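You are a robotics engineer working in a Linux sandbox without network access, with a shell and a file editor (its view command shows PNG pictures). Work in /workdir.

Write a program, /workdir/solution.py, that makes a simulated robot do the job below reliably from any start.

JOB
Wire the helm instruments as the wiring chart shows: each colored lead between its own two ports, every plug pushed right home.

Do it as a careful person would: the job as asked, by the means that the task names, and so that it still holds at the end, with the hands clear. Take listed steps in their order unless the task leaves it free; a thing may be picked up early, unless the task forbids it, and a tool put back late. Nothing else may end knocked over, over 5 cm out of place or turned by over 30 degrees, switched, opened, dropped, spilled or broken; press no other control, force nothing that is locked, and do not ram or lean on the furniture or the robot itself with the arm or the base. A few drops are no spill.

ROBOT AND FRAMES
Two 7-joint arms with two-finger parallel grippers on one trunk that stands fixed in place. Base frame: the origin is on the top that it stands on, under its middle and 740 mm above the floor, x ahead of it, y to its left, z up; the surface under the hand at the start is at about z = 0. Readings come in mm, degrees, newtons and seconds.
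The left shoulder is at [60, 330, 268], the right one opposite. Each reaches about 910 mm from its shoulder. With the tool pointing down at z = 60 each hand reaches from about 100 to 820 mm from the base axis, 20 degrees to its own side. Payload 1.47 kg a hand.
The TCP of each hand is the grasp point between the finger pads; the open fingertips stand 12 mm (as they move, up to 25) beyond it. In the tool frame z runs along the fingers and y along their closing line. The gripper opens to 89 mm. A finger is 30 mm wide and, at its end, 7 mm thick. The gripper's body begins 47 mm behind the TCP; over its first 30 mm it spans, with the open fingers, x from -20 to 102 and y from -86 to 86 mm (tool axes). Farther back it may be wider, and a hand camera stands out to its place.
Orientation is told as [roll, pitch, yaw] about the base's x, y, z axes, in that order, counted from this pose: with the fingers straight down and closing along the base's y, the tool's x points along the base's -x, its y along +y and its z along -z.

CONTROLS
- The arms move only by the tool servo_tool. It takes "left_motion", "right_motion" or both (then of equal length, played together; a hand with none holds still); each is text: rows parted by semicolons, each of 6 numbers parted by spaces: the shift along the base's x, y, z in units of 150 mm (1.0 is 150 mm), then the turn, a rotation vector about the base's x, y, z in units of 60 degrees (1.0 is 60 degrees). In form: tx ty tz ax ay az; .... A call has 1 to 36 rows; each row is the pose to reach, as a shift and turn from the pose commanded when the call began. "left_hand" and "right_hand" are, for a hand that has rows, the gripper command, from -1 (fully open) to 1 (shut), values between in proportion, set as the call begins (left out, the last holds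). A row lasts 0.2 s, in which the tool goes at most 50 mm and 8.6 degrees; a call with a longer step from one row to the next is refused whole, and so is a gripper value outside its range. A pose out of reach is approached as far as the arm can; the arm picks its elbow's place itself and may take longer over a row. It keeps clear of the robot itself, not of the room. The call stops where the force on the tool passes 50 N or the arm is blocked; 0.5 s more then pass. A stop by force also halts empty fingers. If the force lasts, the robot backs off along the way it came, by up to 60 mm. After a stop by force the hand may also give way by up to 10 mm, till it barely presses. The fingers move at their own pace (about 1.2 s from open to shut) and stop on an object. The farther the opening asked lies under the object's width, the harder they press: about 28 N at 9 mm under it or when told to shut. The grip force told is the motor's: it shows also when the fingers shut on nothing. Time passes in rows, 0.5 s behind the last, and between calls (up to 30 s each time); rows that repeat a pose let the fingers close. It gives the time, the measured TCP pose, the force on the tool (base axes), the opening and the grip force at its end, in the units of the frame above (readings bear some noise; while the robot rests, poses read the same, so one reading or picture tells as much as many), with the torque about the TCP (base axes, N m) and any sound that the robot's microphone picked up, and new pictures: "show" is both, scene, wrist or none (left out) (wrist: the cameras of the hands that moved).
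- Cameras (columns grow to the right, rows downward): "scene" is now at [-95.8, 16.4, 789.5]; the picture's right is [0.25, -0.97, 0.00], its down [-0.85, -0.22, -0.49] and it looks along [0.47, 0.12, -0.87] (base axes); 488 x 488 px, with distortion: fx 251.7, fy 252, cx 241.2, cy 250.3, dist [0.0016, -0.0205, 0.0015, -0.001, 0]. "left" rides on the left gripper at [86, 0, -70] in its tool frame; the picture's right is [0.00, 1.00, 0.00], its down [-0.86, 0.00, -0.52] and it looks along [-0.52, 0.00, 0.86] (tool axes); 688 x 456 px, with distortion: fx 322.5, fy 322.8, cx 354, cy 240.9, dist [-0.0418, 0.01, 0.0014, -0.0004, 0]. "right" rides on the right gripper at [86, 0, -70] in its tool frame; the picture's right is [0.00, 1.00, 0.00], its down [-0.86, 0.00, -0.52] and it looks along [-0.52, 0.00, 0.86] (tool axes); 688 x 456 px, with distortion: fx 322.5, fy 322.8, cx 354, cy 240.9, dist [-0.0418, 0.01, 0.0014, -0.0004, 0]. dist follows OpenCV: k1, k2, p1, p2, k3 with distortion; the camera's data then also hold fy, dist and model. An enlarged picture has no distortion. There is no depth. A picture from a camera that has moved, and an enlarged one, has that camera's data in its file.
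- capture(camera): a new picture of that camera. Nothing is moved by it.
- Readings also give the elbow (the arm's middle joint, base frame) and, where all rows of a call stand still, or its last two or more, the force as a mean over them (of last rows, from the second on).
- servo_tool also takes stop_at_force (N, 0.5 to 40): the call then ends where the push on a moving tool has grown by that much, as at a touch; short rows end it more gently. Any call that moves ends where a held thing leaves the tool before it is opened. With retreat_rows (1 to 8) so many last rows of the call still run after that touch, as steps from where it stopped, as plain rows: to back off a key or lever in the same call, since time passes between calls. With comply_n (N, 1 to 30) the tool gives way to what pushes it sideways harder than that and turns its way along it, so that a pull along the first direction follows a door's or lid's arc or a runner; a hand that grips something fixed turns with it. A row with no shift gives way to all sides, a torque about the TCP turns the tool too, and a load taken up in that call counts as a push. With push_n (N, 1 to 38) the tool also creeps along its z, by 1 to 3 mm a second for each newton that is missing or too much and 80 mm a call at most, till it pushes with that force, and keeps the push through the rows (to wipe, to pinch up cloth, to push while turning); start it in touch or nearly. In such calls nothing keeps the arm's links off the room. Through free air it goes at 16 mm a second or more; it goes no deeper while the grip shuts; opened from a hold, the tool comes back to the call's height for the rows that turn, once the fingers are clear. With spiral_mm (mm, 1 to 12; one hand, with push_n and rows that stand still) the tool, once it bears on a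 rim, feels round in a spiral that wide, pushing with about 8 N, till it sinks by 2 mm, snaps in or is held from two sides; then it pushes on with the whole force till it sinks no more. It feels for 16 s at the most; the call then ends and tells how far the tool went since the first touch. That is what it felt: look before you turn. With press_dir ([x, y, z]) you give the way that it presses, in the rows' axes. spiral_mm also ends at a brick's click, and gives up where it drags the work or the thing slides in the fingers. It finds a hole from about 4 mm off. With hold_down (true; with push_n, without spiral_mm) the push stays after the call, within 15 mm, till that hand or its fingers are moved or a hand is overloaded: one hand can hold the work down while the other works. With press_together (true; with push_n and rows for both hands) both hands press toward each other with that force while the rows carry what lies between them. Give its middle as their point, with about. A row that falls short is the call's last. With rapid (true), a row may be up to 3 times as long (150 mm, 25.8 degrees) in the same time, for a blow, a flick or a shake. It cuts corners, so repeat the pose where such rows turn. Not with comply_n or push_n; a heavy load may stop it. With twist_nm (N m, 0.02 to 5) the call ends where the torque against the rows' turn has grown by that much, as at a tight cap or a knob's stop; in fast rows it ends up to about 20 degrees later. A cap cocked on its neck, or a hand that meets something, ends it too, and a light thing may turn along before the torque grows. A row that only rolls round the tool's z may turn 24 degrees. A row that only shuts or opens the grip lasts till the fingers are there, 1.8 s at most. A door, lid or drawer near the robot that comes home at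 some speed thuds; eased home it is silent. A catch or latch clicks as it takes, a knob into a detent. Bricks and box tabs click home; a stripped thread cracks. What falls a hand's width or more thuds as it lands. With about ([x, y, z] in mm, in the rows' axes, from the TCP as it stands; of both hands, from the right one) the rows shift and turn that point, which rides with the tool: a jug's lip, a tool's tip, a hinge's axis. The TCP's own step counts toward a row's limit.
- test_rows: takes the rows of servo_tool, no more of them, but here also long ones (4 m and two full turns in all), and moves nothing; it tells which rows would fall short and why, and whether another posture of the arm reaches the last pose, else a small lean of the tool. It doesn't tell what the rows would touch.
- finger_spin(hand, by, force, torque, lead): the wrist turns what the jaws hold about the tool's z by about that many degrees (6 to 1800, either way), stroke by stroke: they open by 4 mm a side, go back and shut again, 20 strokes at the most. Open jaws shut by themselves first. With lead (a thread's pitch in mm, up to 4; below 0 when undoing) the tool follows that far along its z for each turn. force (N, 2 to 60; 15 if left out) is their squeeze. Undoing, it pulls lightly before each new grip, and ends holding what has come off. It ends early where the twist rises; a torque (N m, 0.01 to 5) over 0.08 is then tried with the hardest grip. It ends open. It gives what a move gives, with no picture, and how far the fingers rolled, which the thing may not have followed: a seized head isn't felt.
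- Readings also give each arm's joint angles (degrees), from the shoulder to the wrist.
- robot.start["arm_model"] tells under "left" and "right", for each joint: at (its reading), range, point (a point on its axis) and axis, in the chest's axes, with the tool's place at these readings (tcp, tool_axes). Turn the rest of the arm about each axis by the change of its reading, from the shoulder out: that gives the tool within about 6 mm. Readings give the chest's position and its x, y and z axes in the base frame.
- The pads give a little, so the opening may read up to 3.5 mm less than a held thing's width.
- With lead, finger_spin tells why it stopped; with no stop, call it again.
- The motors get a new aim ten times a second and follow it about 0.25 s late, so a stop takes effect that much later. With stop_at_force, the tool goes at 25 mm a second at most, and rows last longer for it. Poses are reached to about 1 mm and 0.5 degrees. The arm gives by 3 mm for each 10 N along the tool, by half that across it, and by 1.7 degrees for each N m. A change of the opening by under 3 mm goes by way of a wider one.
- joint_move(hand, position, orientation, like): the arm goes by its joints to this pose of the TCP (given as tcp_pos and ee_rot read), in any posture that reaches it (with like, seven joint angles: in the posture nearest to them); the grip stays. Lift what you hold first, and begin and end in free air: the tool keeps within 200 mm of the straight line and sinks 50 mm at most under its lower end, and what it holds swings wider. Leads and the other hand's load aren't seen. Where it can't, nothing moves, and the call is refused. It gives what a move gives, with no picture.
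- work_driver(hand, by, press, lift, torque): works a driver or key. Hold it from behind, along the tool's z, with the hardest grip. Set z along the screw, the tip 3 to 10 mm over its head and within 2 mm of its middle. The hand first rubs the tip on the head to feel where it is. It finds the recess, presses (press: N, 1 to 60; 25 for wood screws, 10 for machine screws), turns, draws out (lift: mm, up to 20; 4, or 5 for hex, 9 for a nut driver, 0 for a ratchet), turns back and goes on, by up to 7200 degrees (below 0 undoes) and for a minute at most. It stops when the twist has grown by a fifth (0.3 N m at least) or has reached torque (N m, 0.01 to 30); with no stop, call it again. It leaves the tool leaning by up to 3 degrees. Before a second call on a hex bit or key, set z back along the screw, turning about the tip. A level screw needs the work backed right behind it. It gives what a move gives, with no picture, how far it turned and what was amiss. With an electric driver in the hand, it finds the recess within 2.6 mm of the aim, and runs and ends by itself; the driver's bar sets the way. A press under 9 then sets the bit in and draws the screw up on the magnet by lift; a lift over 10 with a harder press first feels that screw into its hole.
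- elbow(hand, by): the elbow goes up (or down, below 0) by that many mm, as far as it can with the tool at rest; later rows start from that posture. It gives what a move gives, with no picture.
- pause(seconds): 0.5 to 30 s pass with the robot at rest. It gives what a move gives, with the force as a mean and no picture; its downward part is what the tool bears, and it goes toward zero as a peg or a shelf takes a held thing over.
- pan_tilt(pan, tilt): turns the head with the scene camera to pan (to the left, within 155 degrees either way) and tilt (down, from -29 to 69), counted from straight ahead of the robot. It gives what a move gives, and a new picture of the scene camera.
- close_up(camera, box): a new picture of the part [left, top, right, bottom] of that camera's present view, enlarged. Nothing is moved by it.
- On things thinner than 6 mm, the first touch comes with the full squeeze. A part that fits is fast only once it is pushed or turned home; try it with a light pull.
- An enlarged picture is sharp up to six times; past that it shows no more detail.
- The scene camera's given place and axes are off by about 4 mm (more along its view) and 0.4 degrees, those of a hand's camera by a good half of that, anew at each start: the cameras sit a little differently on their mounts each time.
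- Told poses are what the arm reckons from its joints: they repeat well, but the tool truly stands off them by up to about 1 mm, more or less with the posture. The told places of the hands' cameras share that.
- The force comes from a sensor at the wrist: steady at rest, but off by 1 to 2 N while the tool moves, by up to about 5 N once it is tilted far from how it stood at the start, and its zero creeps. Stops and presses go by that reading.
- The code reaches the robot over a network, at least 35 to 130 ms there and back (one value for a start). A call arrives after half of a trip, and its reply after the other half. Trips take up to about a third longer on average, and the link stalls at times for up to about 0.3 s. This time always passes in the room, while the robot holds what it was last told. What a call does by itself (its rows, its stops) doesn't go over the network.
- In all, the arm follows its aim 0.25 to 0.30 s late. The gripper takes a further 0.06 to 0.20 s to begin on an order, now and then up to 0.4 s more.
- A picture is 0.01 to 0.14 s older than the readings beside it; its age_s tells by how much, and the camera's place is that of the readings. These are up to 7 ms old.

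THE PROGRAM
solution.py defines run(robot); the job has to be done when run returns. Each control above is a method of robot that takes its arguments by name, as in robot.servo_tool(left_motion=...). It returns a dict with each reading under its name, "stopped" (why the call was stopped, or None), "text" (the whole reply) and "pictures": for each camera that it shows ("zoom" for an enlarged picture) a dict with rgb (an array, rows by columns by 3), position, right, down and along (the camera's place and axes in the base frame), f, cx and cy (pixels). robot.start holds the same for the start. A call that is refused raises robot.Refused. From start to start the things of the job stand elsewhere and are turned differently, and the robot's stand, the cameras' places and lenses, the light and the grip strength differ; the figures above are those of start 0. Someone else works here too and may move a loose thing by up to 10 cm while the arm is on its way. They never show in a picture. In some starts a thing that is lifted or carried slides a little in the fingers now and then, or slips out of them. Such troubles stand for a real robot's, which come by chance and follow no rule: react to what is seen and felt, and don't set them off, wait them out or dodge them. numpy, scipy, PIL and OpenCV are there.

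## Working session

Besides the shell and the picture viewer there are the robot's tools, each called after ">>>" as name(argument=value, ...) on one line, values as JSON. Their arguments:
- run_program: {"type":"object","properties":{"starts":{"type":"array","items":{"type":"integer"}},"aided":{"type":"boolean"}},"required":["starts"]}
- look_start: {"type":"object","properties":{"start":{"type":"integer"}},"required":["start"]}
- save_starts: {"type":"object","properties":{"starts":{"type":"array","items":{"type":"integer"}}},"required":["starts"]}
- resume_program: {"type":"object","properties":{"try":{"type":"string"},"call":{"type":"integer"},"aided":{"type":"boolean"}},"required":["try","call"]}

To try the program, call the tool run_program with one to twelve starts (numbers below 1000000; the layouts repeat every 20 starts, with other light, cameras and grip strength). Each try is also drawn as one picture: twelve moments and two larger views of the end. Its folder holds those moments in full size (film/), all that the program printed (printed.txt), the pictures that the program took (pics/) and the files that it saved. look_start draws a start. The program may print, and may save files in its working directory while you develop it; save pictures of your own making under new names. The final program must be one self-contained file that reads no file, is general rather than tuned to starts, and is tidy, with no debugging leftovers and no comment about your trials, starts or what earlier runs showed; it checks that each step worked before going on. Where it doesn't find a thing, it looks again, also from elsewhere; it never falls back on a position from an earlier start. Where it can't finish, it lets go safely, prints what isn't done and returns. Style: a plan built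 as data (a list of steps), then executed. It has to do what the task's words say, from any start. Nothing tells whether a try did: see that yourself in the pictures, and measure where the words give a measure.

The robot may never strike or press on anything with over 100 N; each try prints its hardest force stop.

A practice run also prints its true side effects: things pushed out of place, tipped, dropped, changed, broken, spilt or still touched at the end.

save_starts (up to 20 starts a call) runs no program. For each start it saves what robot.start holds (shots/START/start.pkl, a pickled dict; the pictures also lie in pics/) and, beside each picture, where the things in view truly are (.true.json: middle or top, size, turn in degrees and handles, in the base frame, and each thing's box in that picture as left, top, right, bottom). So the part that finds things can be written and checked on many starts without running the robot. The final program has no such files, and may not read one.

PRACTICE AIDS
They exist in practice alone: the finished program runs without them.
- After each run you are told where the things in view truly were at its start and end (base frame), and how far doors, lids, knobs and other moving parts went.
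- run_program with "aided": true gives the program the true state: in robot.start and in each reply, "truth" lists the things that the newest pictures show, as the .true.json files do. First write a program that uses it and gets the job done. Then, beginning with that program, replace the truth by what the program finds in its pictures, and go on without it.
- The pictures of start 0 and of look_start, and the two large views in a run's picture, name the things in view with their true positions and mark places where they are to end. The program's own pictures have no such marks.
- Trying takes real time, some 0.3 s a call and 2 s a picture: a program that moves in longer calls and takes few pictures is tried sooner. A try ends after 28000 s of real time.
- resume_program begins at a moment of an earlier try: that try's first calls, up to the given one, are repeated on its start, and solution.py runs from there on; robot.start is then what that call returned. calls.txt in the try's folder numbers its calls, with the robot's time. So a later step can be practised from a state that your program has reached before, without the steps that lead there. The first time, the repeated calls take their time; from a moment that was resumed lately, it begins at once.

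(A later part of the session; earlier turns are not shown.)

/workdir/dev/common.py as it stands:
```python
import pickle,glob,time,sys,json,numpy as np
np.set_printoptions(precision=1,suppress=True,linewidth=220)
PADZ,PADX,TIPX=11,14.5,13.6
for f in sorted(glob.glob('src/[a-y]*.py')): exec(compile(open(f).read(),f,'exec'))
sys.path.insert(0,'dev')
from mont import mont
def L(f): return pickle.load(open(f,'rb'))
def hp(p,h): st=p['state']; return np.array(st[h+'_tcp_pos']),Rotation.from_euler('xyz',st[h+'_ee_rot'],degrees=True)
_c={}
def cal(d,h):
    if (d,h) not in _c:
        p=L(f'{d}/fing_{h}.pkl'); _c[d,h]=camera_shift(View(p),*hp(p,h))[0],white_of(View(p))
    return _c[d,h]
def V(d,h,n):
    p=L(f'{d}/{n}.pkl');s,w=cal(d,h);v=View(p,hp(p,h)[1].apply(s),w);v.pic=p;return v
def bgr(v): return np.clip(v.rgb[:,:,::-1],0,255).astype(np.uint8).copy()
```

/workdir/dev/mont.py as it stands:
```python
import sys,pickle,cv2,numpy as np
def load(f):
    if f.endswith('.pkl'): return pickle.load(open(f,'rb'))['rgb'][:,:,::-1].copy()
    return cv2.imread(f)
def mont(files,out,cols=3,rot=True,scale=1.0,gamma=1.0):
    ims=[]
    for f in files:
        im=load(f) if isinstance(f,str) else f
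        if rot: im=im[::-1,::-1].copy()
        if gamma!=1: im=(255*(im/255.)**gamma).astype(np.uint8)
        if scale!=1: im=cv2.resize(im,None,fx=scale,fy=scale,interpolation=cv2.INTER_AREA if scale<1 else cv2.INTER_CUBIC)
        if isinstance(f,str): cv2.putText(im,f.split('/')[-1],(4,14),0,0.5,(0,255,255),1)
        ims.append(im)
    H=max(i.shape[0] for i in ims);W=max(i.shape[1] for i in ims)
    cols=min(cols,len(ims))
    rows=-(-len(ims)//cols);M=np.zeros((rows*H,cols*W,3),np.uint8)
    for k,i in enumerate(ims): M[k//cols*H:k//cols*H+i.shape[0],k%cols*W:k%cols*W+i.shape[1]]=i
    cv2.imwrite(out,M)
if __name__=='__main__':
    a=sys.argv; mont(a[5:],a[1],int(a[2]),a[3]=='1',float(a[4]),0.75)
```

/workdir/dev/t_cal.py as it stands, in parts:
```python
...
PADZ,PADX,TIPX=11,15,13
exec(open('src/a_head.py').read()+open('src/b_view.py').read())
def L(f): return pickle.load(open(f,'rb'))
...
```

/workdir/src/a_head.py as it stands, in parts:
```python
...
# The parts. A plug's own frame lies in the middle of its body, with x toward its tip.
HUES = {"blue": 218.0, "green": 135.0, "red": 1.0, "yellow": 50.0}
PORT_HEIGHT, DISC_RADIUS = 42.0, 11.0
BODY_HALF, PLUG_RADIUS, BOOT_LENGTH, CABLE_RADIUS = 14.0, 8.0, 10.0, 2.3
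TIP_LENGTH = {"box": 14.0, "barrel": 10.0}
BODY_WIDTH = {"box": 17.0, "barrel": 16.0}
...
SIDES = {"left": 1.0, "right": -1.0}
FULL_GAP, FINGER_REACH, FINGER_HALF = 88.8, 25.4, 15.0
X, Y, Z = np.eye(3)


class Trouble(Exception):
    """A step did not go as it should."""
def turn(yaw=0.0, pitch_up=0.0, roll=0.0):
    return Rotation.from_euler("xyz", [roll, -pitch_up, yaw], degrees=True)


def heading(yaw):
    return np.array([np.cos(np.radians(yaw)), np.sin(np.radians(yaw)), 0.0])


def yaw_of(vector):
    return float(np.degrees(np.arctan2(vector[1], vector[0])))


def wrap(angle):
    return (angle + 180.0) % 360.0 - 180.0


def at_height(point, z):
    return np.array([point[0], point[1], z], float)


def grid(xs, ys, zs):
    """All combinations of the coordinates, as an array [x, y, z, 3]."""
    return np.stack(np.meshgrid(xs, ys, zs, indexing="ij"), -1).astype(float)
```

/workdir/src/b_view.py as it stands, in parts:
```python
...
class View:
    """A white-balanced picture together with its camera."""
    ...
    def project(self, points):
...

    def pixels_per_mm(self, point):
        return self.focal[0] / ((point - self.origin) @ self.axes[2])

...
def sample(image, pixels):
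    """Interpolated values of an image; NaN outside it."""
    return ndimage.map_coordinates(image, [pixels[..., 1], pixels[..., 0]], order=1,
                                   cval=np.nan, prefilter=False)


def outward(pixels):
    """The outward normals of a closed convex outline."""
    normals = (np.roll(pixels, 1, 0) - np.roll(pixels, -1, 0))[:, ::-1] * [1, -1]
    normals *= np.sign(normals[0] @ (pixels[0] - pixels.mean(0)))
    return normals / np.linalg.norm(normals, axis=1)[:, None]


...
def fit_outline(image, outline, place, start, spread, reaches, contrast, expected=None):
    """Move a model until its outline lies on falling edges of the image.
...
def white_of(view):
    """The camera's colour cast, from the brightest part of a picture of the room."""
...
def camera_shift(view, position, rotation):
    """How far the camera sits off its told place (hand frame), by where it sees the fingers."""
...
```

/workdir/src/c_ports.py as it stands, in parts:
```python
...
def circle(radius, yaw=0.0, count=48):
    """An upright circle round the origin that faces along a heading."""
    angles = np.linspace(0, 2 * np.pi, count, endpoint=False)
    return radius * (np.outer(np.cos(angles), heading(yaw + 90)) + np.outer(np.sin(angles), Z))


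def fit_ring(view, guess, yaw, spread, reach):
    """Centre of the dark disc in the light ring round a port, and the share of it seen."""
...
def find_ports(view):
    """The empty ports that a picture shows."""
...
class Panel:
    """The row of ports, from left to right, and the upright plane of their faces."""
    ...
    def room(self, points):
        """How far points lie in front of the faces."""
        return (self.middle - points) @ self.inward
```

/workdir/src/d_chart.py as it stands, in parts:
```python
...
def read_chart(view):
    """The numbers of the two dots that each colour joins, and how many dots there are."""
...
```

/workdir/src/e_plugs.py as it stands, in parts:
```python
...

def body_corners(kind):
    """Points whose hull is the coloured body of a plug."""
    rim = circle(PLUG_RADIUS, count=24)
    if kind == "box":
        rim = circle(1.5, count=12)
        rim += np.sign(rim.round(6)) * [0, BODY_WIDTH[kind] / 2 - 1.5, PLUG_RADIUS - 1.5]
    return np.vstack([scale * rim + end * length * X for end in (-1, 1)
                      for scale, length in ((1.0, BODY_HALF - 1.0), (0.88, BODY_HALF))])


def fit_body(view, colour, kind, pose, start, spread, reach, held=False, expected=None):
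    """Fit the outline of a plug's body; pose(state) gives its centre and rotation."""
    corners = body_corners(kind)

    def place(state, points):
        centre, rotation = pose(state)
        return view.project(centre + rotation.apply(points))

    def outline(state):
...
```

View /workdir/tmp/m.png

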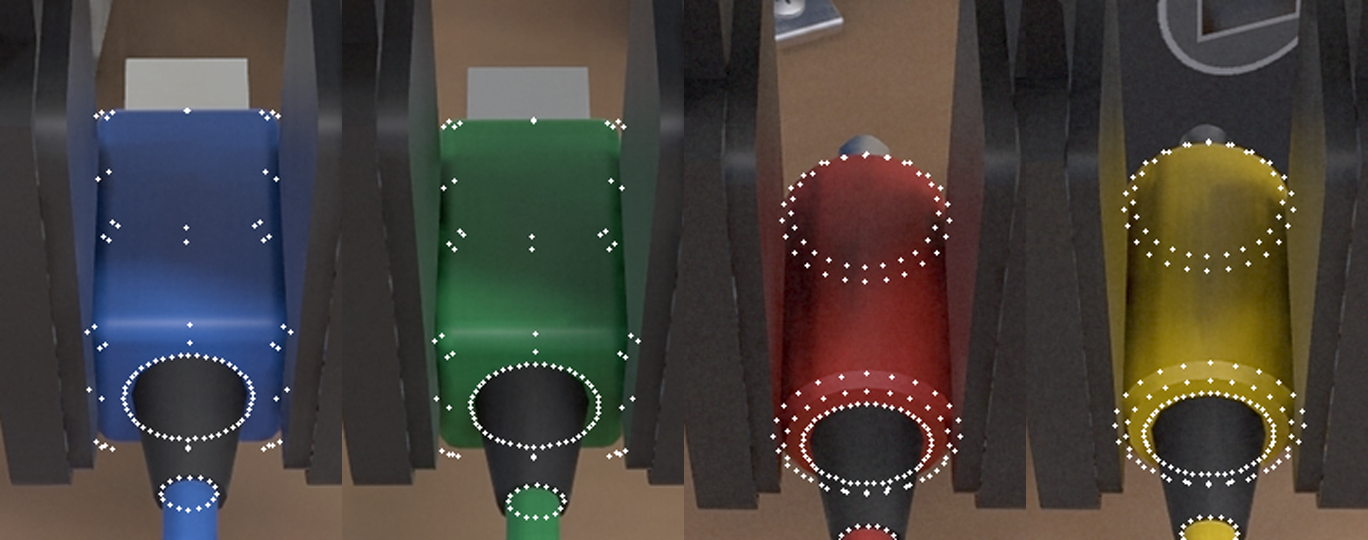

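```bash
cd /workdir && python3 - <<'E'
s=open('src/e_plugs.py').read()
a=s.index('def body_corners');b=s.index('def fit_body')
s=s[:a]+'''def body_corners(kind):
    """Points whose hull is the coloured body of a plug, with its bevelled edges."""
    rim = circle(PLUG_RADIUS, count=24)
    if kind == "box":
        rim = circle(RC, count=12)
        rim += np.sign(rim.round(6)) * [0, BODY_WIDTH[kind] / 2 - RC, PLUG_RADIUS - RC]
    return np.vstack([(1 - bevel / PLUG_RADIUS) * rim + end * (BODY_HALF - BEVEL[kind] + bevel) * X
                      for end in (-1, 1) for bevel in (0.0, BEVEL[kind])])


'''+s[b:]
open('src/e_plugs.py','w').write(s)
E
cat > tmp/a.py <<'E'
exec(open('dev/common.py').read())
np.set_printoptions(precision=2)
import itertools
K=dict(blue='box',green='box',red='barrel',yellow='barrel')
RC=2.0
for kind in('box','barrel'):
  D=[]
  for c in K:
   for d in sorted(glob.glob('runs/008*')):
    h='left' if K[c]=='box' else 'right'
    if K[c]!=kind: continue
    try:v=V(d,h,'held_'+c)
    except: continue
    if v.pic['state'][h+'_finger_gap']>10: D.append((v,c,*hp(v.pic,h)))
  out=[]
  for bv,BR,BL,CR in itertools.product([1.0,1.3,1.6,1.9],[4.5,4.75,5],[9.5,10,10.5],[2.3]):
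    BEVEL={kind:bv};E=[]
    for v,c,p,R in D:
      s,q=fit_body(v,c,K[c],lambda s:(p+R.apply(s[:3]),R*turn(0,s[3])),[5,0,-21,0],[5,1,5,10],3.0,held=True)
      tip=s[:3]+turn(0,s[3]).apply([14+TIP_LENGTH[K[c]],0,0]);E.append([*s,tip[2],q])
    E=np.array(E);out.append((E[:,-1].mean(),bv,BR,BL,np.median(E,0),E.std(0)))
  for o in sorted(out,key=lambda o:-o[0])[:7]: print(kind,*o[1:])
E
python3 tmp/a.py
```

```text
box 1.0 5 10.5 [  8.28   0.05 -23.14   1.76 -22.07   0.92] [1.95 0.22 2.1  2.24 2.06 0.15]
box 1.3 5 10.5 [  7.42   0.07 -22.16   1.21 -21.36   0.91] [1.13 0.26 1.34 2.02 1.84 0.14]
box 1.3 4.75 10.5 [  6.57   0.07 -21.9    0.97 -21.16   0.87] [1.77 0.25 1.99 2.67 1.93 0.12]
box 1.0 4.75 10.5 [  7.78   0.06 -22.84   1.43 -21.92   0.85] [2.3  0.23 2.47 2.72 2.14 0.12]
box 1.3 5 10 [  6.92   0.05 -22.24   2.68 -20.79   0.84] [2.08 0.23 2.29 2.73 2.05 0.11]
box 1.6 4.75 10.5 [  5.79   0.11 -20.76   0.32 -20.49   0.83] [1.03 0.29 1.23 1.39 1.13 0.11]
box 1.6 5 10.5 [  6.23   0.07 -21.22   0.81 -20.62   0.86] [0.96 0.29 0.83 1.11 0.78 0.13]
barrel 1.3 4.75 10.5 [  5.18  -0.13 -21.18   0.77 -20.84   0.91] [0.68 0.37 0.76 0.86 0.8  0.03]
barrel 1.6 4.75 10.5 [  4.32  -0.14 -20.32   0.46 -19.92   0.91] [0.72 0.37 0.81 0.97 0.79 0.03]
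barrel 1.6 4.5 10.5 [  3.77  -0.15 -19.77  -0.05 -19.7    0.91] [0.69 0.37 0.77 0.87 0.79 0.06]
barrel 1.0 5 10.5 [  6.59  -0.11 -22.61   1.76 -21.86   0.9 ] [0.7  0.37 0.74 0.91 0.8  0.04]
barrel 1.9 4.5 10.5 [  3.13  -0.15 -19.01  -0.18 -19.02   0.9 ] [0.7  0.38 0.87 0.96 0.81 0.04]
barrel 1.0 4.75 10.5 [  6.13  -0.13 -22.14   1.26 -21.68   0.9 ] [0.65 0.37 0.69 0.92 0.77 0.05]
barrel 1.6 5 10 [  4.48  -0.14 -20.49   1.75 -19.63   0.89] [0.72 0.37 0.77 0.91 0.8  0.03]
```

```bash
cd /workdir && cat > src/e_plugs.py <<'E'
# ---------------------------------------------------------------- plugs and cables

@dataclass
class Spot:
    """A plug or a piece of cable on the table, and the way it points."""
    colour: str
    centre: np.ndarray
    yaw: float

    def at(self, points):
        """Points of its own frame in the base frame."""
        return self.centre + np.asarray(points, float) @ turn(self.yaw).as_matrix().T


def body_corners(kind):
    """Points whose hull is the coloured body of a plug, with its bevelled edges."""
    rim = circle(PLUG_RADIUS, count=24)
    if kind == "box":
        rim = circle(2.0, count=12)
        rim += np.sign(rim.round(6)) * [0, BODY_WIDTH[kind] / 2 - 2.0, PLUG_RADIUS - 2.0]
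    return np.vstack([(1 - cut / PLUG_RADIUS) * rim + end * (BODY_HALF - BEVEL + cut) * X
                      for end in (-1, 1) for cut in (0.0, BEVEL)])


def fit_body(view, colour, kind, pose, start, spread, reach, held=False, expected=None):
    """Fit the outline of a plug's body; pose(state) gives its centre and rotation."""
    corners = body_corners(kind)
    scale = view.pixels_per_mm(pose(np.asarray(start, float))[0])

    def place(state, points):
        centre, rotation = pose(state)
        return view.project(centre + rotation.apply(points))

    def outline(state):
        hull = cv2.convexHull(place(state, corners).astype(np.float32), returnPoints=False)[:, 0]
        hull = corners[np.r_[hull, hull[0]]]
        run = np.r_[0, np.linalg.norm(np.diff(place(state, hull), axis=0), axis=1).cumsum()]
        stops = np.linspace(0, run[-1], 90, endpoint=False)
        points = np.stack([np.interp(stops, run, hull[:, k]) for k in range(3)], 1)
        pixels = place(state, points)
        boot = place(state, np.outer(np.arange(BODY_HALF, 2 * BODY_HALF), -X))
        shown = cKDTree(boot).query(pixels)[0] > BOOT_RADIUS * scale
        if not held:
            return points[shown], outward(pixels)[shown]

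        # The pads mirror the body's sides, so the two ends of the boot stand in for them.
        shown &= (np.abs(points[:, 1]) < PLUG_RADIUS - 1.0) | (points[:, 0] < 2.0 - BODY_HALF)
        parts = [(points[shown], outward(pixels)[shown])]
        for back, radius, sign in ((0.0, BOOT_RADIUS, -1.0), (BOOT_LENGTH, CABLE_RADIUS, 1.0)):
            rim = circle(radius, count=24) - (BODY_HALF + back) * X
            parts.append((rim[1:12], sign * outward(place(state, rim))[1:12]))
        return [np.vstack(part) for part in zip(*parts)]

    reaches = np.maximum(np.geomspace(reach, 0.6, 5) * scale, 1.5)
    return fit_outline(view.tint(colour), outline, place, start, spread, reaches, 0.25, expected)


def plug_likeness(view, colour, centres, yaw):
    """How much each place looks like a coloured body with a dark boot and a cable, up to 2."""
    def levels(image, xs, ys):
        points = turn(yaw).apply(grid(xs, ys, [0]).reshape(-1, 3))
        return view.read(image, centres[:, None] + points).reshape(-1, len(xs), len(ys))

    tint = view.tint(colour)
    body = levels(tint, [-12, -6, 0, 6, 12], [-6, 0, 6]).mean((1, 2))
    beside = levels(tint, [-10, 0, 10], [-19, 19]).mean((1, 2))
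    ends = levels(tint, [-22, 24], [-6, 0, 6]).mean((1, 2))
    cable = levels(tint, [-29, -33, -37, -41], [-3, -1.5, 0, 1.5, 3]).max(2).mean(1)
    boot = levels(view.grey, [-21, -19], [0]).mean((1, 2))
    ground = levels(view.grey, [-24, 24], [-12, 12]).mean((1, 2))
    return body - beside - ends + 0.5 * cable + np.clip(1 - boot / (ground + 1), 0, 0.5)


def find_plugs(view, colour, kind, middle, extent):
    """The plugs of one colour that lie within an extent (x, y) of a place on the table."""
    xs, ys = (np.arange(middle[k] - extent[k], middle[k] + extent[k], 2.0) for k in (0, 1))
    places = grid(xs, ys, [PLUG_RADIUS])[:, :, 0]
    top = view.read(view.tint(colour), places)
    centres = places[(ndimage.uniform_filter(top, 7) > 0.5) & (ndimage.uniform_filter(top, 25) < 0.55)]
    if not len(centres):
        return []
    yaws = np.arange(-180, 180, 7.5)
    scores = np.stack([plug_likeness(view, colour, centres, yaw) for yaw in yaws], 1)
    plugs = []
    while scores.max() > 1.15:
        index, angle = np.unravel_index(scores.argmax(), scores.shape)
        scores[np.linalg.norm(centres - centres[index], axis=1) < 15.0] = 0
        state, share = fit_body(view, colour, kind, lambda s: (at_height(s, PLUG_RADIUS), turn(s[2])),
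                                [*centres[index, :2], yaws[angle]], [3.0, 3.0, 5.0], 3.0)
        plug = Spot(colour, at_height(state, PLUG_RADIUS), wrap(state[2]))
        if share > 0.25 and all(distance(plug.centre, other.centre) > 14 for other in plugs):
            plugs.append(plug)
    return plugs


def fit_held(view, colour, kind, position, rotation, expected, spread):
    """Place (x, y, z) and pitch of the plug in a hand that stands at this pose."""
    def pose(state):
        return position + rotation.apply(state[:3]), rotation * turn(0.0, state[3])

    fits = []
    for lower in (0.0, 4.0, -4.0, 8.0):
        fits.append(fit_body(view, colour, kind, pose, expected - [0, 0, lower, 0], spread, 3.0,
                             held=True, expected=expected))
        if fits[-1][1] > 0.7:
            break
    return max(fits, key=lambda fit: fit[1])


def stand_out(view, colour, port, yaw):
    """How far the plug in a port stands out from the face; None if there is none."""
    def pose(state):
        offset = [-BODY_HALF - state[0], state[1], 0.0]
        return port.centre + turn(yaw).apply(offset), turn(yaw + state[2])

    state, share = max((fit_body(view, colour, port.kind, pose, [out, 0, 0], [5.0, 1.0, 2.0], 3.0,
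                                 held=True) for out in (0.0, 4.0, 8.0)), key=lambda fit: fit[1])
    return state[0] if share > 0.4 else None


def trace_cable(view, plug, length=260.0, stride=10.0):
    """Pieces of the cable behind a plug, each pointing toward the plug."""
    point = at_height(plug.at([-BODY_HALF - BOOT_LENGTH, 0, 0]), 6.0)
    yaw, pieces = plug.yaw, []
    for _ in np.arange(0.0, length, stride):
        bends = np.arange(-36, 37, 2)
        ways = np.array([heading(yaw + bend) for bend in bends])
        rays = point - ways[:, None] * np.arange(3.0, 22.0)[:, None]
        scores = ndimage.gaussian_filter1d(view.read(view.tint(plug.colour), rays).mean(1), 2.0)
        if scores.max() < 0.25:
            break
        yaw += bends[scores.argmax()]
        point = point - stride * heading(yaw)
        pieces.append(Spot(plug.colour, point, yaw))
    return pieces


def occupied(views, colours, points):
    """Whether a lead of one of these colours shows at some of the points in every view."""
    points = points.reshape(-1, 3)
    for colour in colours:
        levels = np.fmin.reduce([sample(view.tint(colour), view.project(points)) for view in views])
        if (levels > 0.5).sum() >= 4:
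            return True
    return False


def others(colour):
    return [other for other in HUES if other != colour]


def plug_crowded(views, plug, heights=np.arange(4.0, 44.0, 2.0)):
    """Whether a lead is over a plug or where the fingers go; heights count from its axis."""
    beside = np.arange(13.0, 27.0, 2.0)
    fingers = grid(np.arange(-22.0, 14.0, 2.0), np.r_[-beside, beside], heights)
    above = grid(np.arange(-16.0, 28.0, 2.0), np.arange(-12.0, 13.0, 2.0), heights)
    return (occupied(views, HUES, plug.at(fingers))
            or occupied(views, others(plug.colour), plug.at(above)))


def cable_crowded(views, piece, heights=np.arange(-4.0, 44.0, 2.0)):
    """Whether anything but this piece of cable would come between or under the fingers."""
    xs, beside = np.arange(-18.0, 19.0, 2.0), np.arange(10.0, 23.0, 2.0)
    return (occupied(views, [piece.colour], piece.at(grid(xs, np.r_[-beside, beside], [0])))
            or occupied(views, others(piece.colour),
                        piece.at(grid(xs, np.arange(-22.0, 23.0, 2.0), heights))))


E
cat > src/f_hand.py <<'E'
# ---------------------------------------------------------------- the hands

class Hand:
    """One arm with its gripper and camera. A pose is (position, yaw, pitch up)."""

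    def __init__(self, robot, readings, side):
        self.robot, self.readings, self.side = robot, readings, side
        self.yaw = 0.0
        self.shift, self.white = np.zeros(3), np.ones(3)
        self.lens = robot.start["pictures"][side]
        self.mount = self.position, self.rotation
        self.lookout = np.array([LOOKOUT[0], SIDES[side] * LOOKOUT[1], LOOKOUT[2]])

    @property
    def position(self):
        return np.array(self.readings[self.side + "_tcp_pos"], float)

    @property
    def rotation(self):
        return Rotation.from_euler("xyz", self.readings[self.side + "_ee_rot"], degrees=True)

    @property
    def pitch(self):
        return -self.readings[self.side + "_ee_rot"][1]

    @property
    def gap(self):
        return self.readings[self.side + "_finger_gap"]

    def note(self, reply):
        self.readings.update(reply)
        self.yaw += wrap(yaw_of(self.rotation.apply(X)) - self.yaw)
        return reply

    def rows(self, poses):
        rows = []
        for position, yaw, pitch in poses:
            rotation = (turn(yaw, pitch) * self.rotation.inv()).as_rotvec(degrees=True)
            if abs(yaw - self.yaw) > 90 and rotation[2] * (yaw - self.yaw) < 0:
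                rotation *= 1 - 360 / np.linalg.norm(rotation)
            rows.append(np.r_[(position - self.position) / 150, rotation / 60])
        return {self.side + "_motion": "; ".join(" ".join(f"{v:.5f}" for v in row) for row in rows)}

    def reaches(self, poses):
        return "every row is in reach" in self.robot.test_rows(**self.rows(poses))

    def servo(self, gap=None, **options):
        if gap is not None:
            options[self.side + "_hand"] = 1 - 2 * gap / FULL_GAP
        return self.note(self.robot.servo_tool(**options))

    def move(self, position, yaw=None, pitch=0.0, pace=35.0, settle=0, **options):
        """Go straight to a pose, pace mm a row. Gives whether stop_at_force ended the move."""
        goal = np.r_[position, self.yaw if yaw is None else yaw, pitch]
        while True:
            here = np.r_[self.position, self.yaw, self.pitch]
            count = 1 + int(max(distance(goal[:3], here[:3]) / pace, distance(goal[3:], here[3:]) / 6.5))
            way = [*np.linspace(here, goal, count + 1)[1:]] + [goal] * settle
            stopped = self.servo(**self.rows((p[:3], *p[3:]) for p in way[:24]), **options)["stopped"]
            if stopped and "stop_at_force" not in options:
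                raise Trouble(f"the {self.side} arm stopped: {stopped}")
            if stopped or len(way) <= 24:
                return bool(stopped)

    def place(self, position, yaw, pitch=0.0, **options):
        """Go to a pose and take out what the arm misses it by."""
        self.move(position, yaw, pitch, pace=20.0, settle=1, **options)
        if distance(position, self.position) > 0.7:
            self.shift_by(position - self.position)

    def shift_by(self, shift=(0, 0, 0), rows=2, **options):
        row = " ".join(f"{v / 150:.5f}" for v in shift) + " 0 0 0"
        return self.servo(**{self.side + "_motion": "; ".join([row] * rows)}, **options)

    def grip(self, gap):
        self.shift_by(rows=1, gap=gap)

    def unwind(self):
        """Go to the lookout by the joints, in the posture that leaves the wrist room to turn."""
        self.note(self.robot.joint_move(hand=self.side, position=self.lookout.tolist(),
                                        orientation=[0, 0, 0], like=POSTURE))
        self.yaw = wrap(self.yaw)

    def view(self, picture):
        return View(picture, self.rotation.apply(self.shift), self.white)

    def look(self):
        return self.view(self.robot.capture(camera=self.side)["pictures"][self.side])

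    def look_at(self, point, zoom=2.3):
        """An enlarged picture round a point."""
        lens, (position, rotation) = View(self.lens), self.mount
        local = self.rotation.inv().apply(point - self.position) - self.shift
        half = lens.size / zoom / 2
        middle = np.clip(lens.project(position + rotation.apply(local)), half, lens.size - half)
        box = [int(v) for v in np.r_[middle - half, middle + half]]
        return self.view(self.robot.close_up(camera=self.side, box=box)["pictures"]["zoom"])

    def calibrate(self):
        """Find the camera's true place and colour cast, with the open fingers against the room."""
        for rise in (0.0, 50.0, 100.0):
            self.move(self.lookout + (30.0 + rise) * Z, 0.0, CHART_PITCH, settle=1, gap=FULL_GAP)
            view = self.look_at(self.position, 1.7)
            shift, share = camera_shift(view, self.position, self.rotation)
            if share > 0.55:
                self.shift = shift
                break
        self.white = white_of(view)


E
cat > src/g_job.py <<'E'
# ---------------------------------------------------------------- the job

@dataclass(eq=False)
class Step:
    """Put one plug of a lead into its port. end is 1 for the lead's left end, -1 for its right."""
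    colour: str
    number: int
    port: Port
    end: int
    hand: Hand = None
    inserted: bool = False
    home: bool = False
    failures: int = 0
    trouble: str = "not tried"

    def __str__(self):
        return f"{self.colour} plug into port {self.number + 1} from the left"


class Helm:
    """The two hands and what they know of the instruments and the leads."""

    def __init__(self, robot):
        readings = dict(robot.start)
        self.robot = robot
        self.hands = [Hand(robot, readings, side) for side in SIDES]
        self.panel, self.wiring, self.dots = None, {}, 0
        self.plan, self.views, self.loose = [], [], {}

    # Getting about

    def make_way(self, hand, ys):
        """Take the other hand well aside of where this one is to go."""
        other, = (h for h in self.hands if h is not hand)
        side = SIDES[other.side]
        y = side * min(max(side * y for y in ys) + 330.0, 720.0)
        if side * (y - other.position[1]) > 5.0:
            other.move([other.lookout[0], y, other.lookout[2]], 0.0)

    def withdraw(self):
        """Bring both hands, open, to their lookouts."""
        for hand in sorted(self.hands, key=lambda hand: SIDES[hand.side] * hand.position[1]):
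            if distance(hand.position, hand.lookout) > 5.0 or abs(hand.pitch - LOOKOUT_PITCH) > 3:
                hand.move(hand.lookout, 0.0, LOOKOUT_PITCH, settle=1, gap=FULL_GAP)

    def hand_fits(self, position, yaw):
        """Whether a hand that is down at the table there stays off the instruments."""
        return self.panel.room(position + turn(yaw).apply(HAND_OUTLINE)).min() > 4.0

    def choose_hand(self, spot, yaws, onward):
        """A hand and a yaw with which it can take hold at a spot and go on to onward(yaw)."""
        goal = onward(yaws[0])[0]
        leaning = spot[1] + goal[1] + 4.0 * np.clip(yaws[0], -90, 90)
        for hand in sorted(self.hands, key=lambda hand: -SIDES[hand.side] * leaning):
            if min(SIDES[hand.side] * y for y in (spot[1], goal[1])) < -430.0:
                continue
            self.make_way(hand, [spot[1], goal[1]])
            for yaw in yaws:
                if hand.reaches([(at_height(spot, HOVER), yaw, 0.0), (spot, yaw, 0.0), onward(yaw)]):
                    return hand, yaw
            self.withdraw()
        return None, None

    def let_go(self):
        """Lay down whatever is held, clear of the instruments, and bring the hands up."""
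        for hand in self.hands:
            if hand.position[2] > LOOKOUT[2] - 50.0:
                continue
            if hand.gap < PLUG_OPENING - 8.0:
                if hand.gap > 2.0 and hand.position[2] > GRIP_HEIGHT + 10.0:
                    back = max(0.0, 130.0 - self.panel.room(hand.position))
                    hand.move(hand.position - back * self.panel.inward, stop_at_force=25.0)
                    hand.move(at_height(hand.position, GRIP_HEIGHT + 3.0), stop_at_force=5.0)
                hand.grip(PLUG_OPENING)
            hand.move(at_height(hand.position, max(hand.position[2], 160.0)))
        try:
            self.withdraw()
        except Trouble:
            self.get_ready()

    # Finding things

    def get_ready(self):
        for hand in sorted(self.hands, key=lambda hand: SIDES[hand.side] * hand.position[1]):
            hand.unwind()

    def calibrate(self):
        for hand in self.hands:
            hand.calibrate()

    def stations(self, x, ys, z, pitch):
        """Send the nearer hand to each of these places in turn."""
        for y in ys:
            hand = self.hands[0 if y >= 0 else 1]
            self.make_way(hand, [y])
            if distance(hand.position, [x, y, z]) > 5.0 or abs(hand.pitch - pitch) > 3.0:
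                hand.move([x, y, z], 0.0, pitch, settle=1)
            yield hand

    def study_chart(self):
        for hand in self.stations(LOOKOUT[0], [200, -200, 380, 0, -380], 330.0, CHART_PITCH):
            wiring, dots = read_chart(hand.look())
            if (len(wiring), dots) > (len(self.wiring), self.dots):
                self.wiring, self.dots = wiring, dots
            if len(wiring) == len(HUES):
                return
        if not self.wiring:
            raise Trouble("the wiring chart was not found")

    def study_ports(self):
        sightings = []
        for hand in self.stations(350.0, [200, -200, 60, -60, 340, -340, 130, -130], 170.0, 30.0):
            for aside in (-190.0, 0.0, 190.0):
                ahead = at_height(hand.position + [130.0, aside, 0.0], PORT_HEIGHT)
                sightings += find_ports(hand.look_at(ahead, 2.6))
            if len(sightings) >= self.dots:
                self.panel = Panel(sightings)
                ports = self.panel.ports
                if len(ports) == self.dots and all(ports[a].kind == ports[b].kind
                                                   for a, b in self.wiring.values()):
                    return
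        raise Trouble("the ports that were found do not match the chart")

    def make_plan(self):
        self.plan = [Step(colour, number, self.panel.ports[number], end)
                     for colour, pair in self.wiring.items() for number, end in zip(pair, (1, -1))]

    def mate(self, step):
        return next(s for s in self.plan if s.colour == step.colour and s is not step)

    def loose_plugs(self, step):
        """The plugs of a step's lead that lie on the table, each with the view nearest to it."""
        seated = [s.port.centre - BODY_HALF * self.panel.inward for s in self.plan
                  if s.inserted and s.colour == step.colour]
        seen = [(plug, view) for view in self.views
                for plug in find_plugs(view, step.colour, step.port.kind, view.origin, [360, 450])
                if all(distance(*view.project([plug.centre, centre])) > 15 for centre in seated)]
        found = []
        for plug, view in sorted(seen, key=lambda pair: distance(pair[0].centre, pair[1].origin)):
            if all(distance(plug.centre, other.centre) > (14 if view is there else 40)
                   for other, there in found):
                found.append((plug, view))
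        return found[:2 - len(seated)]

    def assign_plugs(self, steps):
        """Give each step its plug, so that the lead's ends do not cross."""
        self.loose = {}
        for colour in self.wiring:
            ends = [step for step in steps if step.colour == colour]
            found = self.loose_plugs(ends[0]) if ends else []
            left = sum(heading(plug.yaw + 90.0) for plug, _ in found) + 0.5 * Y
            found.sort(key=lambda pair: -pair[0].centre @ left)
            self.loose.update(zip(ends, found))

    def survey(self, steps):
        self.withdraw()
        self.views = [hand.look() for hand in self.hands]
        self.assign_plugs(steps)
        for x, ys, z, pitch in OTHER_LOOKOUTS:
            if len(self.loose) < len(steps):
                self.views += [hand.look() for hand in self.stations(x, ys, z, pitch)]
                self.assign_plugs(steps)
        self.withdraw()

    # Choosing the next step

    def is_free(self, plug, view):
        """Whether a plug seems to lie where the fingers can get at it."""
        low = np.arange(6.0, 36.0, 2.0)
        region = grid(np.arange(-22.0, 24.0, 2.0), np.arange(-24.0, 25.0, 2.0), low)
        return (self.hand_fits(plug.at(-GRIP_BACK * X), plug.yaw)
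                and not occupied(self.views, others(plug.colour), plug.at(region)))

    def bother(self, step):
        """How awkward it would be to do a step now."""
        (plug, view), mate = self.loose[step], self.mate(step)
        cost = 3.0 * step.failures + 4.0 * (not self.is_free(plug, view))
        if mate.inserted:
            return cost - 3.0
        if mate not in self.loose:
            return cost + 8.0
        other = self.loose[mate][0]
        cost += 2.0 * (not self.is_free(*self.loose[mate]))
        cost += np.clip(1.0 - step.end * (step.port.centre - other.centre)[1] / 150.0, 0.0, 3.0)
        return cost

    # Doing a step

    def look_round(self, hand, spot, crowded, view):
        """Whether a spot is still crowded when seen from both sides as well."""
        views, hover = [view], hand.position
        for side in (1.0, -1.0):
            if crowded(views, spot):
                hand.move(hover - 40.0 * self.panel.inward + 70.0 * side * self.panel.leftward + 30.0 * Z,
                          settle=1)
                views.append(hand.look_at(spot.centre + 20.0 * Z, 1.8))
        return crowded(views, spot)

    def lower(self, hand, position, yaw, gap):
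        """Open to a gap over a place and go down to it, stopping at a touch."""
        hand.move(at_height(position, HOVER - 20.0), yaw, pace=20.0, settle=3, gap=gap)
        return hand.move(position, yaw, pace=5.0, stop_at_force=5.0)

    def pick(self, step):
        """Take a step's plug. Gives the hand and where the plug should lie in it, or None."""
        plug, _ = self.loose[step]
        natural = 70.0 * step.end + wrap(plug.yaw - 70.0 * step.end)
        grip = at_height(plug.at(-GRIP_BACK * X), GRIP_HEIGHT)
        yaws = [natural - np.sign(natural) * skew for skew in (0.0, 12.0)]
        yaws = [yaw for yaw in yaws if self.hand_fits(grip, yaw)]
        at_port = (step.port.centre - 20.0 * self.panel.inward + 21.0 * Z, self.panel.yaw, 0.0)
        hand, yaw = self.choose_hand(grip, yaws, lambda _: at_port) if yaws else (None, None)
        if hand is None:
            return None
        hand.move(at_height(grip, HOVER), yaw, settle=1)
        view = hand.look_at(plug.centre + 5.0 * Z)
        found = find_plugs(view, step.colour, step.port.kind, plug.centre, [40, 40])
        seen = min(found, key=lambda other: distance(other.centre, plug.centre), default=None)
        if seen is None or distance(seen.centre, plug.centre) > 25 or abs(wrap(seen.yaw - plug.yaw)) > 25:
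            raise Trouble("the plug was no longer where it had been seen")
        if self.look_round(hand, seen, plug_crowded, view):
            return None
        on_cable = plug_crowded([view], seen, [CABLE_RADIUS - PLUG_RADIUS])
        grip = at_height(seen.at(-GRIP_BACK * X), GRIP_HEIGHT + 2.5 * on_cable)
        if yaw == natural:
            yaw += wrap(seen.yaw - plug.yaw)
        self.lower(hand, grip, yaw, PLUG_OPENING)
        if hand.position[2] < GRIP_HEIGHT + 4.0:
            hand.grip(0.0)
        if abs(hand.gap - BODY_WIDTH[step.port.kind]) > 2.0:
            hand.grip(PLUG_OPENING)
            return None
        held = hand.rotation.inv().apply(seen.centre - hand.position)
        return hand, np.array([held[0], 0.0, held[2], 0.0])

    def drag_goal(self, step, piece):
        """Where to pull a piece of cable so that its plug comes to lie free: (shift, turn)."""
        (plug, view), mate = self.loose[step], self.mate(step)
        choices = [(length / 60.0 + abs(off) / 30.0 + abs(spin) / 60.0 + abs(wrap(plug.yaw + spin)) / 50.0,
                    length, off, spin) for length in range(50, 201, 25)
                   for off in (0, -25, 25, -50, 50, -80, 80) for spin in (0, -30, 30, -60, 60)]
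        for _, length, off, spin in sorted(choices):
            goal = piece.centre - length * heading(piece.yaw + off)
            moved = Spot(plug.colour, goal + turn(spin).apply(plug.centre - piece.centre), plug.yaw + spin)
            if (goal[0] > 170.0 and moved.centre[0] > 190.0 and abs(goal[1]) < 500.0
                    and self.panel.room(moved.centre) > 90.0
                    and self.hand_fits(goal, piece.yaw) and self.hand_fits(goal, piece.yaw + spin)
                    and not (mate.inserted and distance(goal, mate.port.centre)
                             + distance(piece.centre, plug.centre) > LEAD_SPAN)
                    and all(self.is_free(Spot(plug.colour, moved.at(ahead * X), moved.yaw), view)
                            for ahead in (0.0, 20.0))):
                return goal - piece.centre, spin
        return None

    def drag_clear(self, step):
        """Pull a plug that cannot be taken where it lies into the open, by its cable."""
        plug, view = self.loose[step]
        for piece in trace_cable(view, plug)[2 + step.failures % 3 * 2::2]:
            if not self.hand_fits(piece.centre, piece.yaw) or cable_crowded(self.views, piece):
                continue
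            goal = self.drag_goal(step, piece)
            if goal is None:
                continue
            (shift, spin), grip = goal, at_height(piece.centre, FINGER_REACH)
            hand, yaw = self.choose_hand(grip, [wrap(piece.yaw)], lambda yaw: (grip + shift, yaw + spin, 0.0))
            if hand is not None:
                break
        else:
            raise Trouble("neither the plug nor its cable can be reached")
        hand.move(at_height(grip, HOVER), yaw, settle=1)
        view = hand.look_at(piece.centre)
        asides = np.arange(-15.0, 15.1, 0.5)
        strip = view.read(view.tint(step.colour), piece.at(grid(np.arange(-12, 13), asides, [0])))
        strip = ndimage.gaussian_filter1d(strip.mean((0, 2)), 3.0)
        if strip.max() < 0.3:
            raise Trouble("the cable was no longer where it had been seen")
        grip = at_height(piece.at(asides[strip.argmax()] * Y), FINGER_REACH + 0.8)
        if self.lower(hand, grip, yaw, CABLE_OPENING):
            hand.shift_by(1.5 * Z)
        hand.grip(0.0)
        if not 1.0 < hand.gap < 7.0:
            raise Trouble("the fingers did not get the cable")
        hand.shift_by(5.0 * Z)
        if not hand.move(hand.position + shift, pace=10.0, stop_at_force=6.0):
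            hand.move(hand.position, yaw + spin)
        hand.grip(CABLE_OPENING)

    def aim(self, step, hand, held, spread):
        """Look at the plug in the fingers and its port together. Gives where the plug lies."""
        port, panel = step.port, self.panel
        tip = held[:3] + (BODY_HALF + TIP_LENGTH[port.kind]) * X
        before = port.centre - 55.0 * panel.inward + 15.0 * Z
        hand.move(before - turn(panel.yaw).apply(tip), panel.yaw, pace=20.0, settle=2)
        view = hand.look_at(before - 18.0 * panel.inward + 5.0 * Z, 2.1)
        held, share = fit_held(view, step.colour, port.kind, hand.position, hand.rotation, held, spread)
        if share < 0.4 or hand.gap < 12.0:
            raise Trouble("the plug does not sit right in the fingers")
        centre, share = fit_ring(view, port.centre, panel.yaw, [4.0, 4.0, 0.7], 5.0)
        if share < 0.4:
            raise Trouble("the port cannot be seen")
        port.centre = centre
        return held

    def push(self, hand, **how):
        """Push the held plug toward the instruments. Gives whether it was heard to snap in."""
        reply = hand.shift_by(rows=9, push_n=PUSH, press_dir=self.panel.inward.tolist(), **how)
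        return "snap" in str(reply.get("heard", ""))

    def insert(self, step, hand, held):
        port, panel = step.port, self.panel
        hand.move(at_height(hand.position, CARRY_HEIGHT), pace=15.0)
        aside = abs((hand.position - port.centre) @ panel.leftward)
        wide = np.clip(0.6 * aside, 95.0, 190.0)
        hand.move(at_height(port.centre - wide * panel.inward, CARRY_HEIGHT), panel.yaw, pace=20.0)
        length = TIP_LENGTH[port.kind]
        for how in (dict(comply_n=2.0), dict(spiral_mm=4.0), dict(spiral_mm=6.0)):
            held = self.aim(step, hand, held, [1.5, 1.0, 2.0, 3.0])
            pitch = -held[3] if abs(held[3]) > 2.5 else 0.0
            tip = held[:3] + turn(0.0, held[3]).apply((BODY_HALF + length) * X)
            hand.place(port.centre - 4.0 * panel.inward - turn(panel.yaw, pitch).apply(tip), panel.yaw, pitch)
            snapped = self.push(hand, **how)
            depth = (hand.position + hand.rotation.apply(tip) - port.centre) @ panel.inward
            if snapped or depth > 0.6 * length:
                if not snapped:
                    self.push(hand, comply_n=2.0)
                step.hand, step.inserted = hand, True
                return self.release(hand)
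            hand.shift_by(-20.0 * panel.inward)
        raise Trouble("the plug did not go into its port")

    def release(self, hand):
        hand.grip(PLUG_OPENING)
        hand.shift_by(35.0 * Z - 5.0 * self.panel.inward)

    def inspect(self, step):
        """How far a step's plug stands out of its port; None if it is not in it."""
        hand, port, panel = step.hand, step.port, self.panel
        for aside in (0.0, 25.0):
            hand.move(at_height(port.centre - 30.0 * panel.inward + aside * panel.leftward, 150.0),
                      panel.yaw, settle=1, gap=FULL_GAP)
            out = stand_out(hand.look_at(port.centre - BODY_HALF * panel.inward, 3.0),
                            step.colour, port, panel.yaw)
            if out is not None:
                return out
        return None

    def make_sure(self, step):
        """See that a plug is right home, and push it again if it is not."""
        hand, panel = step.hand, self.panel
        step.home = False
        for _ in range(3):
            out = self.inspect(step)
            if out is None:
                step.inserted = False
                raise Trouble("the plug came out of its port")
            if out < HOME_WITHIN:
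                step.home = True
                return
            grip = step.port.centre - (out + BODY_HALF + GRIP_BACK) * panel.inward + 21.0 * Z
            hand.move(grip + 30.0 * Z, panel.yaw, settle=3, gap=PLUG_OPENING)
            if not hand.move(grip, panel.yaw, pace=5.0, stop_at_force=5.0):
                hand.grip(0.0)
                self.push(hand, comply_n=2.0)
            self.release(hand)
        raise Trouble("the plug does not go right home")

    def do(self, step):
        if not step.inserted:
            picked = self.pick(step)
            if picked is None:
                self.let_go()
                self.drag_clear(step)
                raise Trouble("the plug could not be taken where it lay")
            self.insert(step, *picked)
        self.make_way(step.hand, [step.port.centre[1]])
        self.make_sure(step)

    def attempt(self, step):
        try:
            self.do(step)
        except (Trouble, self.robot.Refused) as trouble:
            step.failures += 1
            step.trouble = str(trouble)
            self.let_go()

    def next_step(self):
        steps = [step for step in self.plan if not step.inserted and step.failures < TRIES]
        if not steps:
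            return None
        self.survey(steps)
        return min(self.loose, key=self.bother, default=None)

    def wire(self):
        for _ in range(3):
            for step in iter(self.next_step, None):
                self.attempt(step)
            for hand in self.hands:
                self.withdraw()
                for step in sorted(self.plan, key=lambda step: step.number):
                    if step.inserted and step.hand is hand:
                        self.attempt(step)
            if all(step.home for step in self.plan):
                return


def run(robot):
    helm = Helm(robot)
    stages = [helm.get_ready, helm.calibrate, helm.study_chart, helm.study_ports, helm.make_plan,
              helm.wire, helm.withdraw]
    try:
        for stage in stages:
            stage()
    except (Trouble, robot.Refused) as trouble:
        print(f"Stopped: {trouble}")
        helm.let_go()
    for step in helm.plan:
        if not step.home:
            print(f"Not done: {step} ({step.trouble})")
E
python3 - <<'E'
s=open('src/a_head.py').read()
s=s.replace('''BODY_HALF, PLUG_RADIUS, BOOT_LENGTH, CABLE_RADIUS = 14.0, 8.0, 10.0, 2.3
''','''BODY_HALF, PLUG_RADIUS, BEVEL = 14.0, 8.0, 1.4
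BOOT_LENGTH, BOOT_RADIUS, CABLE_RADIUS, LEAD_SPAN = 10.6, 4.85, 2.3, 390.0
''')
s=s.replace('''FULL_GAP, FINGER_REACH, FINGER_HALF = 88.8, 25.4, 15.0
X, Y, Z = np.eye(3)
''','''FULL_GAP, FINGER_REACH = 88.8, 25.4
HAND_OUTLINE = np.array([[x, side * y, 0.0] for side in (-1, 1)
                         for x, y in ((30, 30), (20, 86), (-102, 86), (-125, 45))])
POSTURE = [75.0, -50.0, -31.0, 135.0, -23.0, 88.0, -125.0]
X, Y, Z = np.eye(3)

# The way of working.
LOOKOUT, LOOKOUT_PITCH, CHART_PITCH = (330.0, 200.0, 300.0), -15.0, 53.0
OTHER_LOOKOUTS = [(430.0, [290, -130], 330.0, -15.0), (300.0, [420, -420], 350.0, -25.0),
                  (400.0, [60, -310], 330.0, -25.0)]
HOVER, CARRY_HEIGHT, GRIP_HEIGHT, GRIP_BACK = 100.0, 92.0, 28.0, 5.0
PLUG_OPENING, CABLE_OPENING = 32.0, 24.0
PUSH, HOME_WITHIN, TRIES = 22.0, 1.8, 7
''')
s=s.replace('''def at_height(''','''def distance(a, b):
    return float(np.linalg.norm(np.subtract(a, b)))


def at_height(''')
s=s.replace('"blue": 218.0','"blue": 222.0').replace('"yellow": 50.0','"yellow": 48.0')
open('src/a_head.py','w').write(s)
s=open('src/b_view.py').read()
s=s.replace('''    def pixels_per_mm(''','''    def read(self, image, points):
        """The values of one of its images at points in space; 0 where they are out of sight."""
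        return np.nan_to_num(sample(image, self.project(points)))

    def pixels_per_mm(''')
open('src/b_view.py','w').write(s)
E
cat > dev/recorder.py <<'E'


# ======== dev only
import pickle as _pk, traceback as _tb, time as _time
np.set_printoptions(precision=1, suppress=True, linewidth=250)
_LOG, _CALLS, _ST = [], [], dict(t=0, truth=None)
def _log(*a): _LOG.append('%3d %5.0f ' % (len(_CALLS), _ST['t']) + ' '.join(str(x) for x in a))
def _f(x):
    if isinstance(x, Spot): return f'{x.colour}{x.centre[:2]}/{x.yaw:.0f}'
    if isinstance(x, Step): return f'<{x.colour}{x.number}>'
    if isinstance(x, Hand): return x.side
    if isinstance(x, Port): return f'P{x.centre}'
    if isinstance(x, (View, Helm, Rotation)) or callable(x): return ''
    if isinstance(x, (float, np.floating)): return '%.2f' % x
    if isinstance(x, (list, tuple)): return '(' + ' '.join(_f(v) for v in x) + ')'
    return str(x)
class _Proxy:
    def __init__(s, r): s.r = r; s.start = r.start; s.Refused = r.Refused
    def __getattr__(s, n):
        def call(**k):
            try: rep = getattr(s.r, n)(**k)
            except s.Refused as e:
                _CALLS.append((n, k, str(e))); _log('REFUSED', n, e); raise
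            _CALLS.append((n, k, _lite(rep))); _ST['t'] = rep.get('t', _ST['t'])
            if rep.get('pictures') and rep.get('truth'): _ST['truth'] = rep['truth']
            if rep.get('stopped'): _log('  stopped:', rep['stopped'][:110])
            if rep.get('heard') and 'snap' not in str(rep['heard']): _log('  heard:', rep['heard'])
            if n == 'test_rows' and 'every row is in reach' not in rep: _log('  test:', rep['text'][:130].replace('\n', ' '))
            return rep
        return call
def _lite(rep):
    rep = dict(rep)
    rep['pictures'] = {c: dict(p, rgb=cv2.imencode('.png', p['rgb'], [cv2.IMWRITE_PNG_COMPRESSION, 1])[1]) for c, p in (rep.get('pictures') or {}).items()}
    return rep
def _wrap(owner, name, after=None, before=False):
    fn = owner[name] if isinstance(owner, dict) else getattr(owner, name)
    def w(*a, **k):
        if before: _log(name, *[_f(x) for x in a])
        try: r = fn(*a, **k)
        except Trouble as e:
            if name in ('do', 'let_go'): _log('TROUBLE', name, *[_f(x) for x in a], e)
            raise
        if after: 
            t = after(r, *a, **k)
            if t is not None: _log(' ', name, t)
        return r
    if isinstance(owner, dict): owner[name] = w
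    else: setattr(owner, name, w)
def _true(colour, near):
    T = [t for t in _ST['truth'] or [] if t['name'] == colour + ' plug']
    if not T: return None
    return min(T, key=lambda t: distance(t['centre'], near))
def _held(r, view, colour, kind, p, R, exp, spread):
    t = _true(colour, p)
    return f"{_f(r)} exp {exp}" + (f" true {R.inv().apply(t['centre'] - p) - [2 * (kind == 'box'), 0, 0]} tilt {t.get('tilt')} {t['size']}" if t else '')
def _out(r, view, colour, port, yaw):
    t = _true(colour, port.centre)
    return f"{colour} {_f(r)} port {port.centre}" + (f" true {t['centre']}" if t else '')
G = globals()
_wrap(G, 'fit_held', _held); _wrap(G, 'stand_out', _out)
for _n in ('camera_shift', 'read_chart'): _wrap(G, _n, lambda r, *a, **k: _f(r))
_wrap(G, 'fit_ring', lambda r, v, g, y, s, reach: f'{_f(r)} from {g}' if reach > 2 else None)
_wrap(G, 'find_plugs', lambda r, v, c, k, m, e: _f(r) if e[0] < 100 else None)
_wrap(Helm, 'study_ports', lambda r, h: f'yaw {h.panel.yaw:.1f} {h.panel.middle}')
_wrap(Helm, 'survey', lambda r, h, *a: f'{len(h.views)} views ' + ' '.join(f'{s.number}:{_f(p[0])}={h.bother(s):.1f}' for s, p in h.loose.items()))
for _n in ('do', 'drag_clear', 'let_go'): _wrap(Helm, _n, before=True)
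for _n in ('choose_hand', 'drag_goal'): _wrap(Helm, _n, lambda r, *a, **k: _f(r))
_wrap(Helm, 'look_round', lambda r, *a, **k: 'crowded' if r else None)
_wrap(Helm, 'pick', lambda r, h, *a: f'{_f(r)} gaps {[x.gap for x in h.hands]}')
_wrap(Helm, 'push', lambda r, h, hand, **k: f"{r} {k} {hand.position} F {hand.readings[hand.side + '_contact_force']} gap {hand.gap}")
_run = run
def run(robot, save=True):
    t0 = _time.process_time()
    try: _run(_Proxy(robot))
    except Exception: _log(_tb.format_exc()); print(_tb.format_exc()[-500:])
    if save:
        open('log.txt', 'w').write('\n'.join(_LOG) + '\n'); _pk.dump((_lite(robot.start), _CALLS), open('rec.pkl', 'wb'))
    print('t %.0f cpu %.0f troubles %d' % (_ST['t'], _time.process_time() - t0, sum('TROUBLE' in l for l in _LOG)))
E
cat > dev/build.sh <<'E'
#!/bin/bash
# dev/build.sh [final]
cd /workdir; cat src/[a-y]*.py > solution.py
[ "$1" = final ] || cat dev/recorder.py >> solution.py
python3 -c "import solution" && rm -rf __pycache__ && wc -l solution.py
E
chmod +x dev/build.sh; dev/build.sh; python3 -c "
import pickle;d=pickle.load(open('shots/0/start.pkl','rb'));print(d['pictures']['left'].keys())"
```

```text
1111 solution.py
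dict_keys(['position', 'right', 'down', 'along', 'f', 'cx', 'cy', 'fy', 'dist', 'model', 'age_s', 'rgb'])
```

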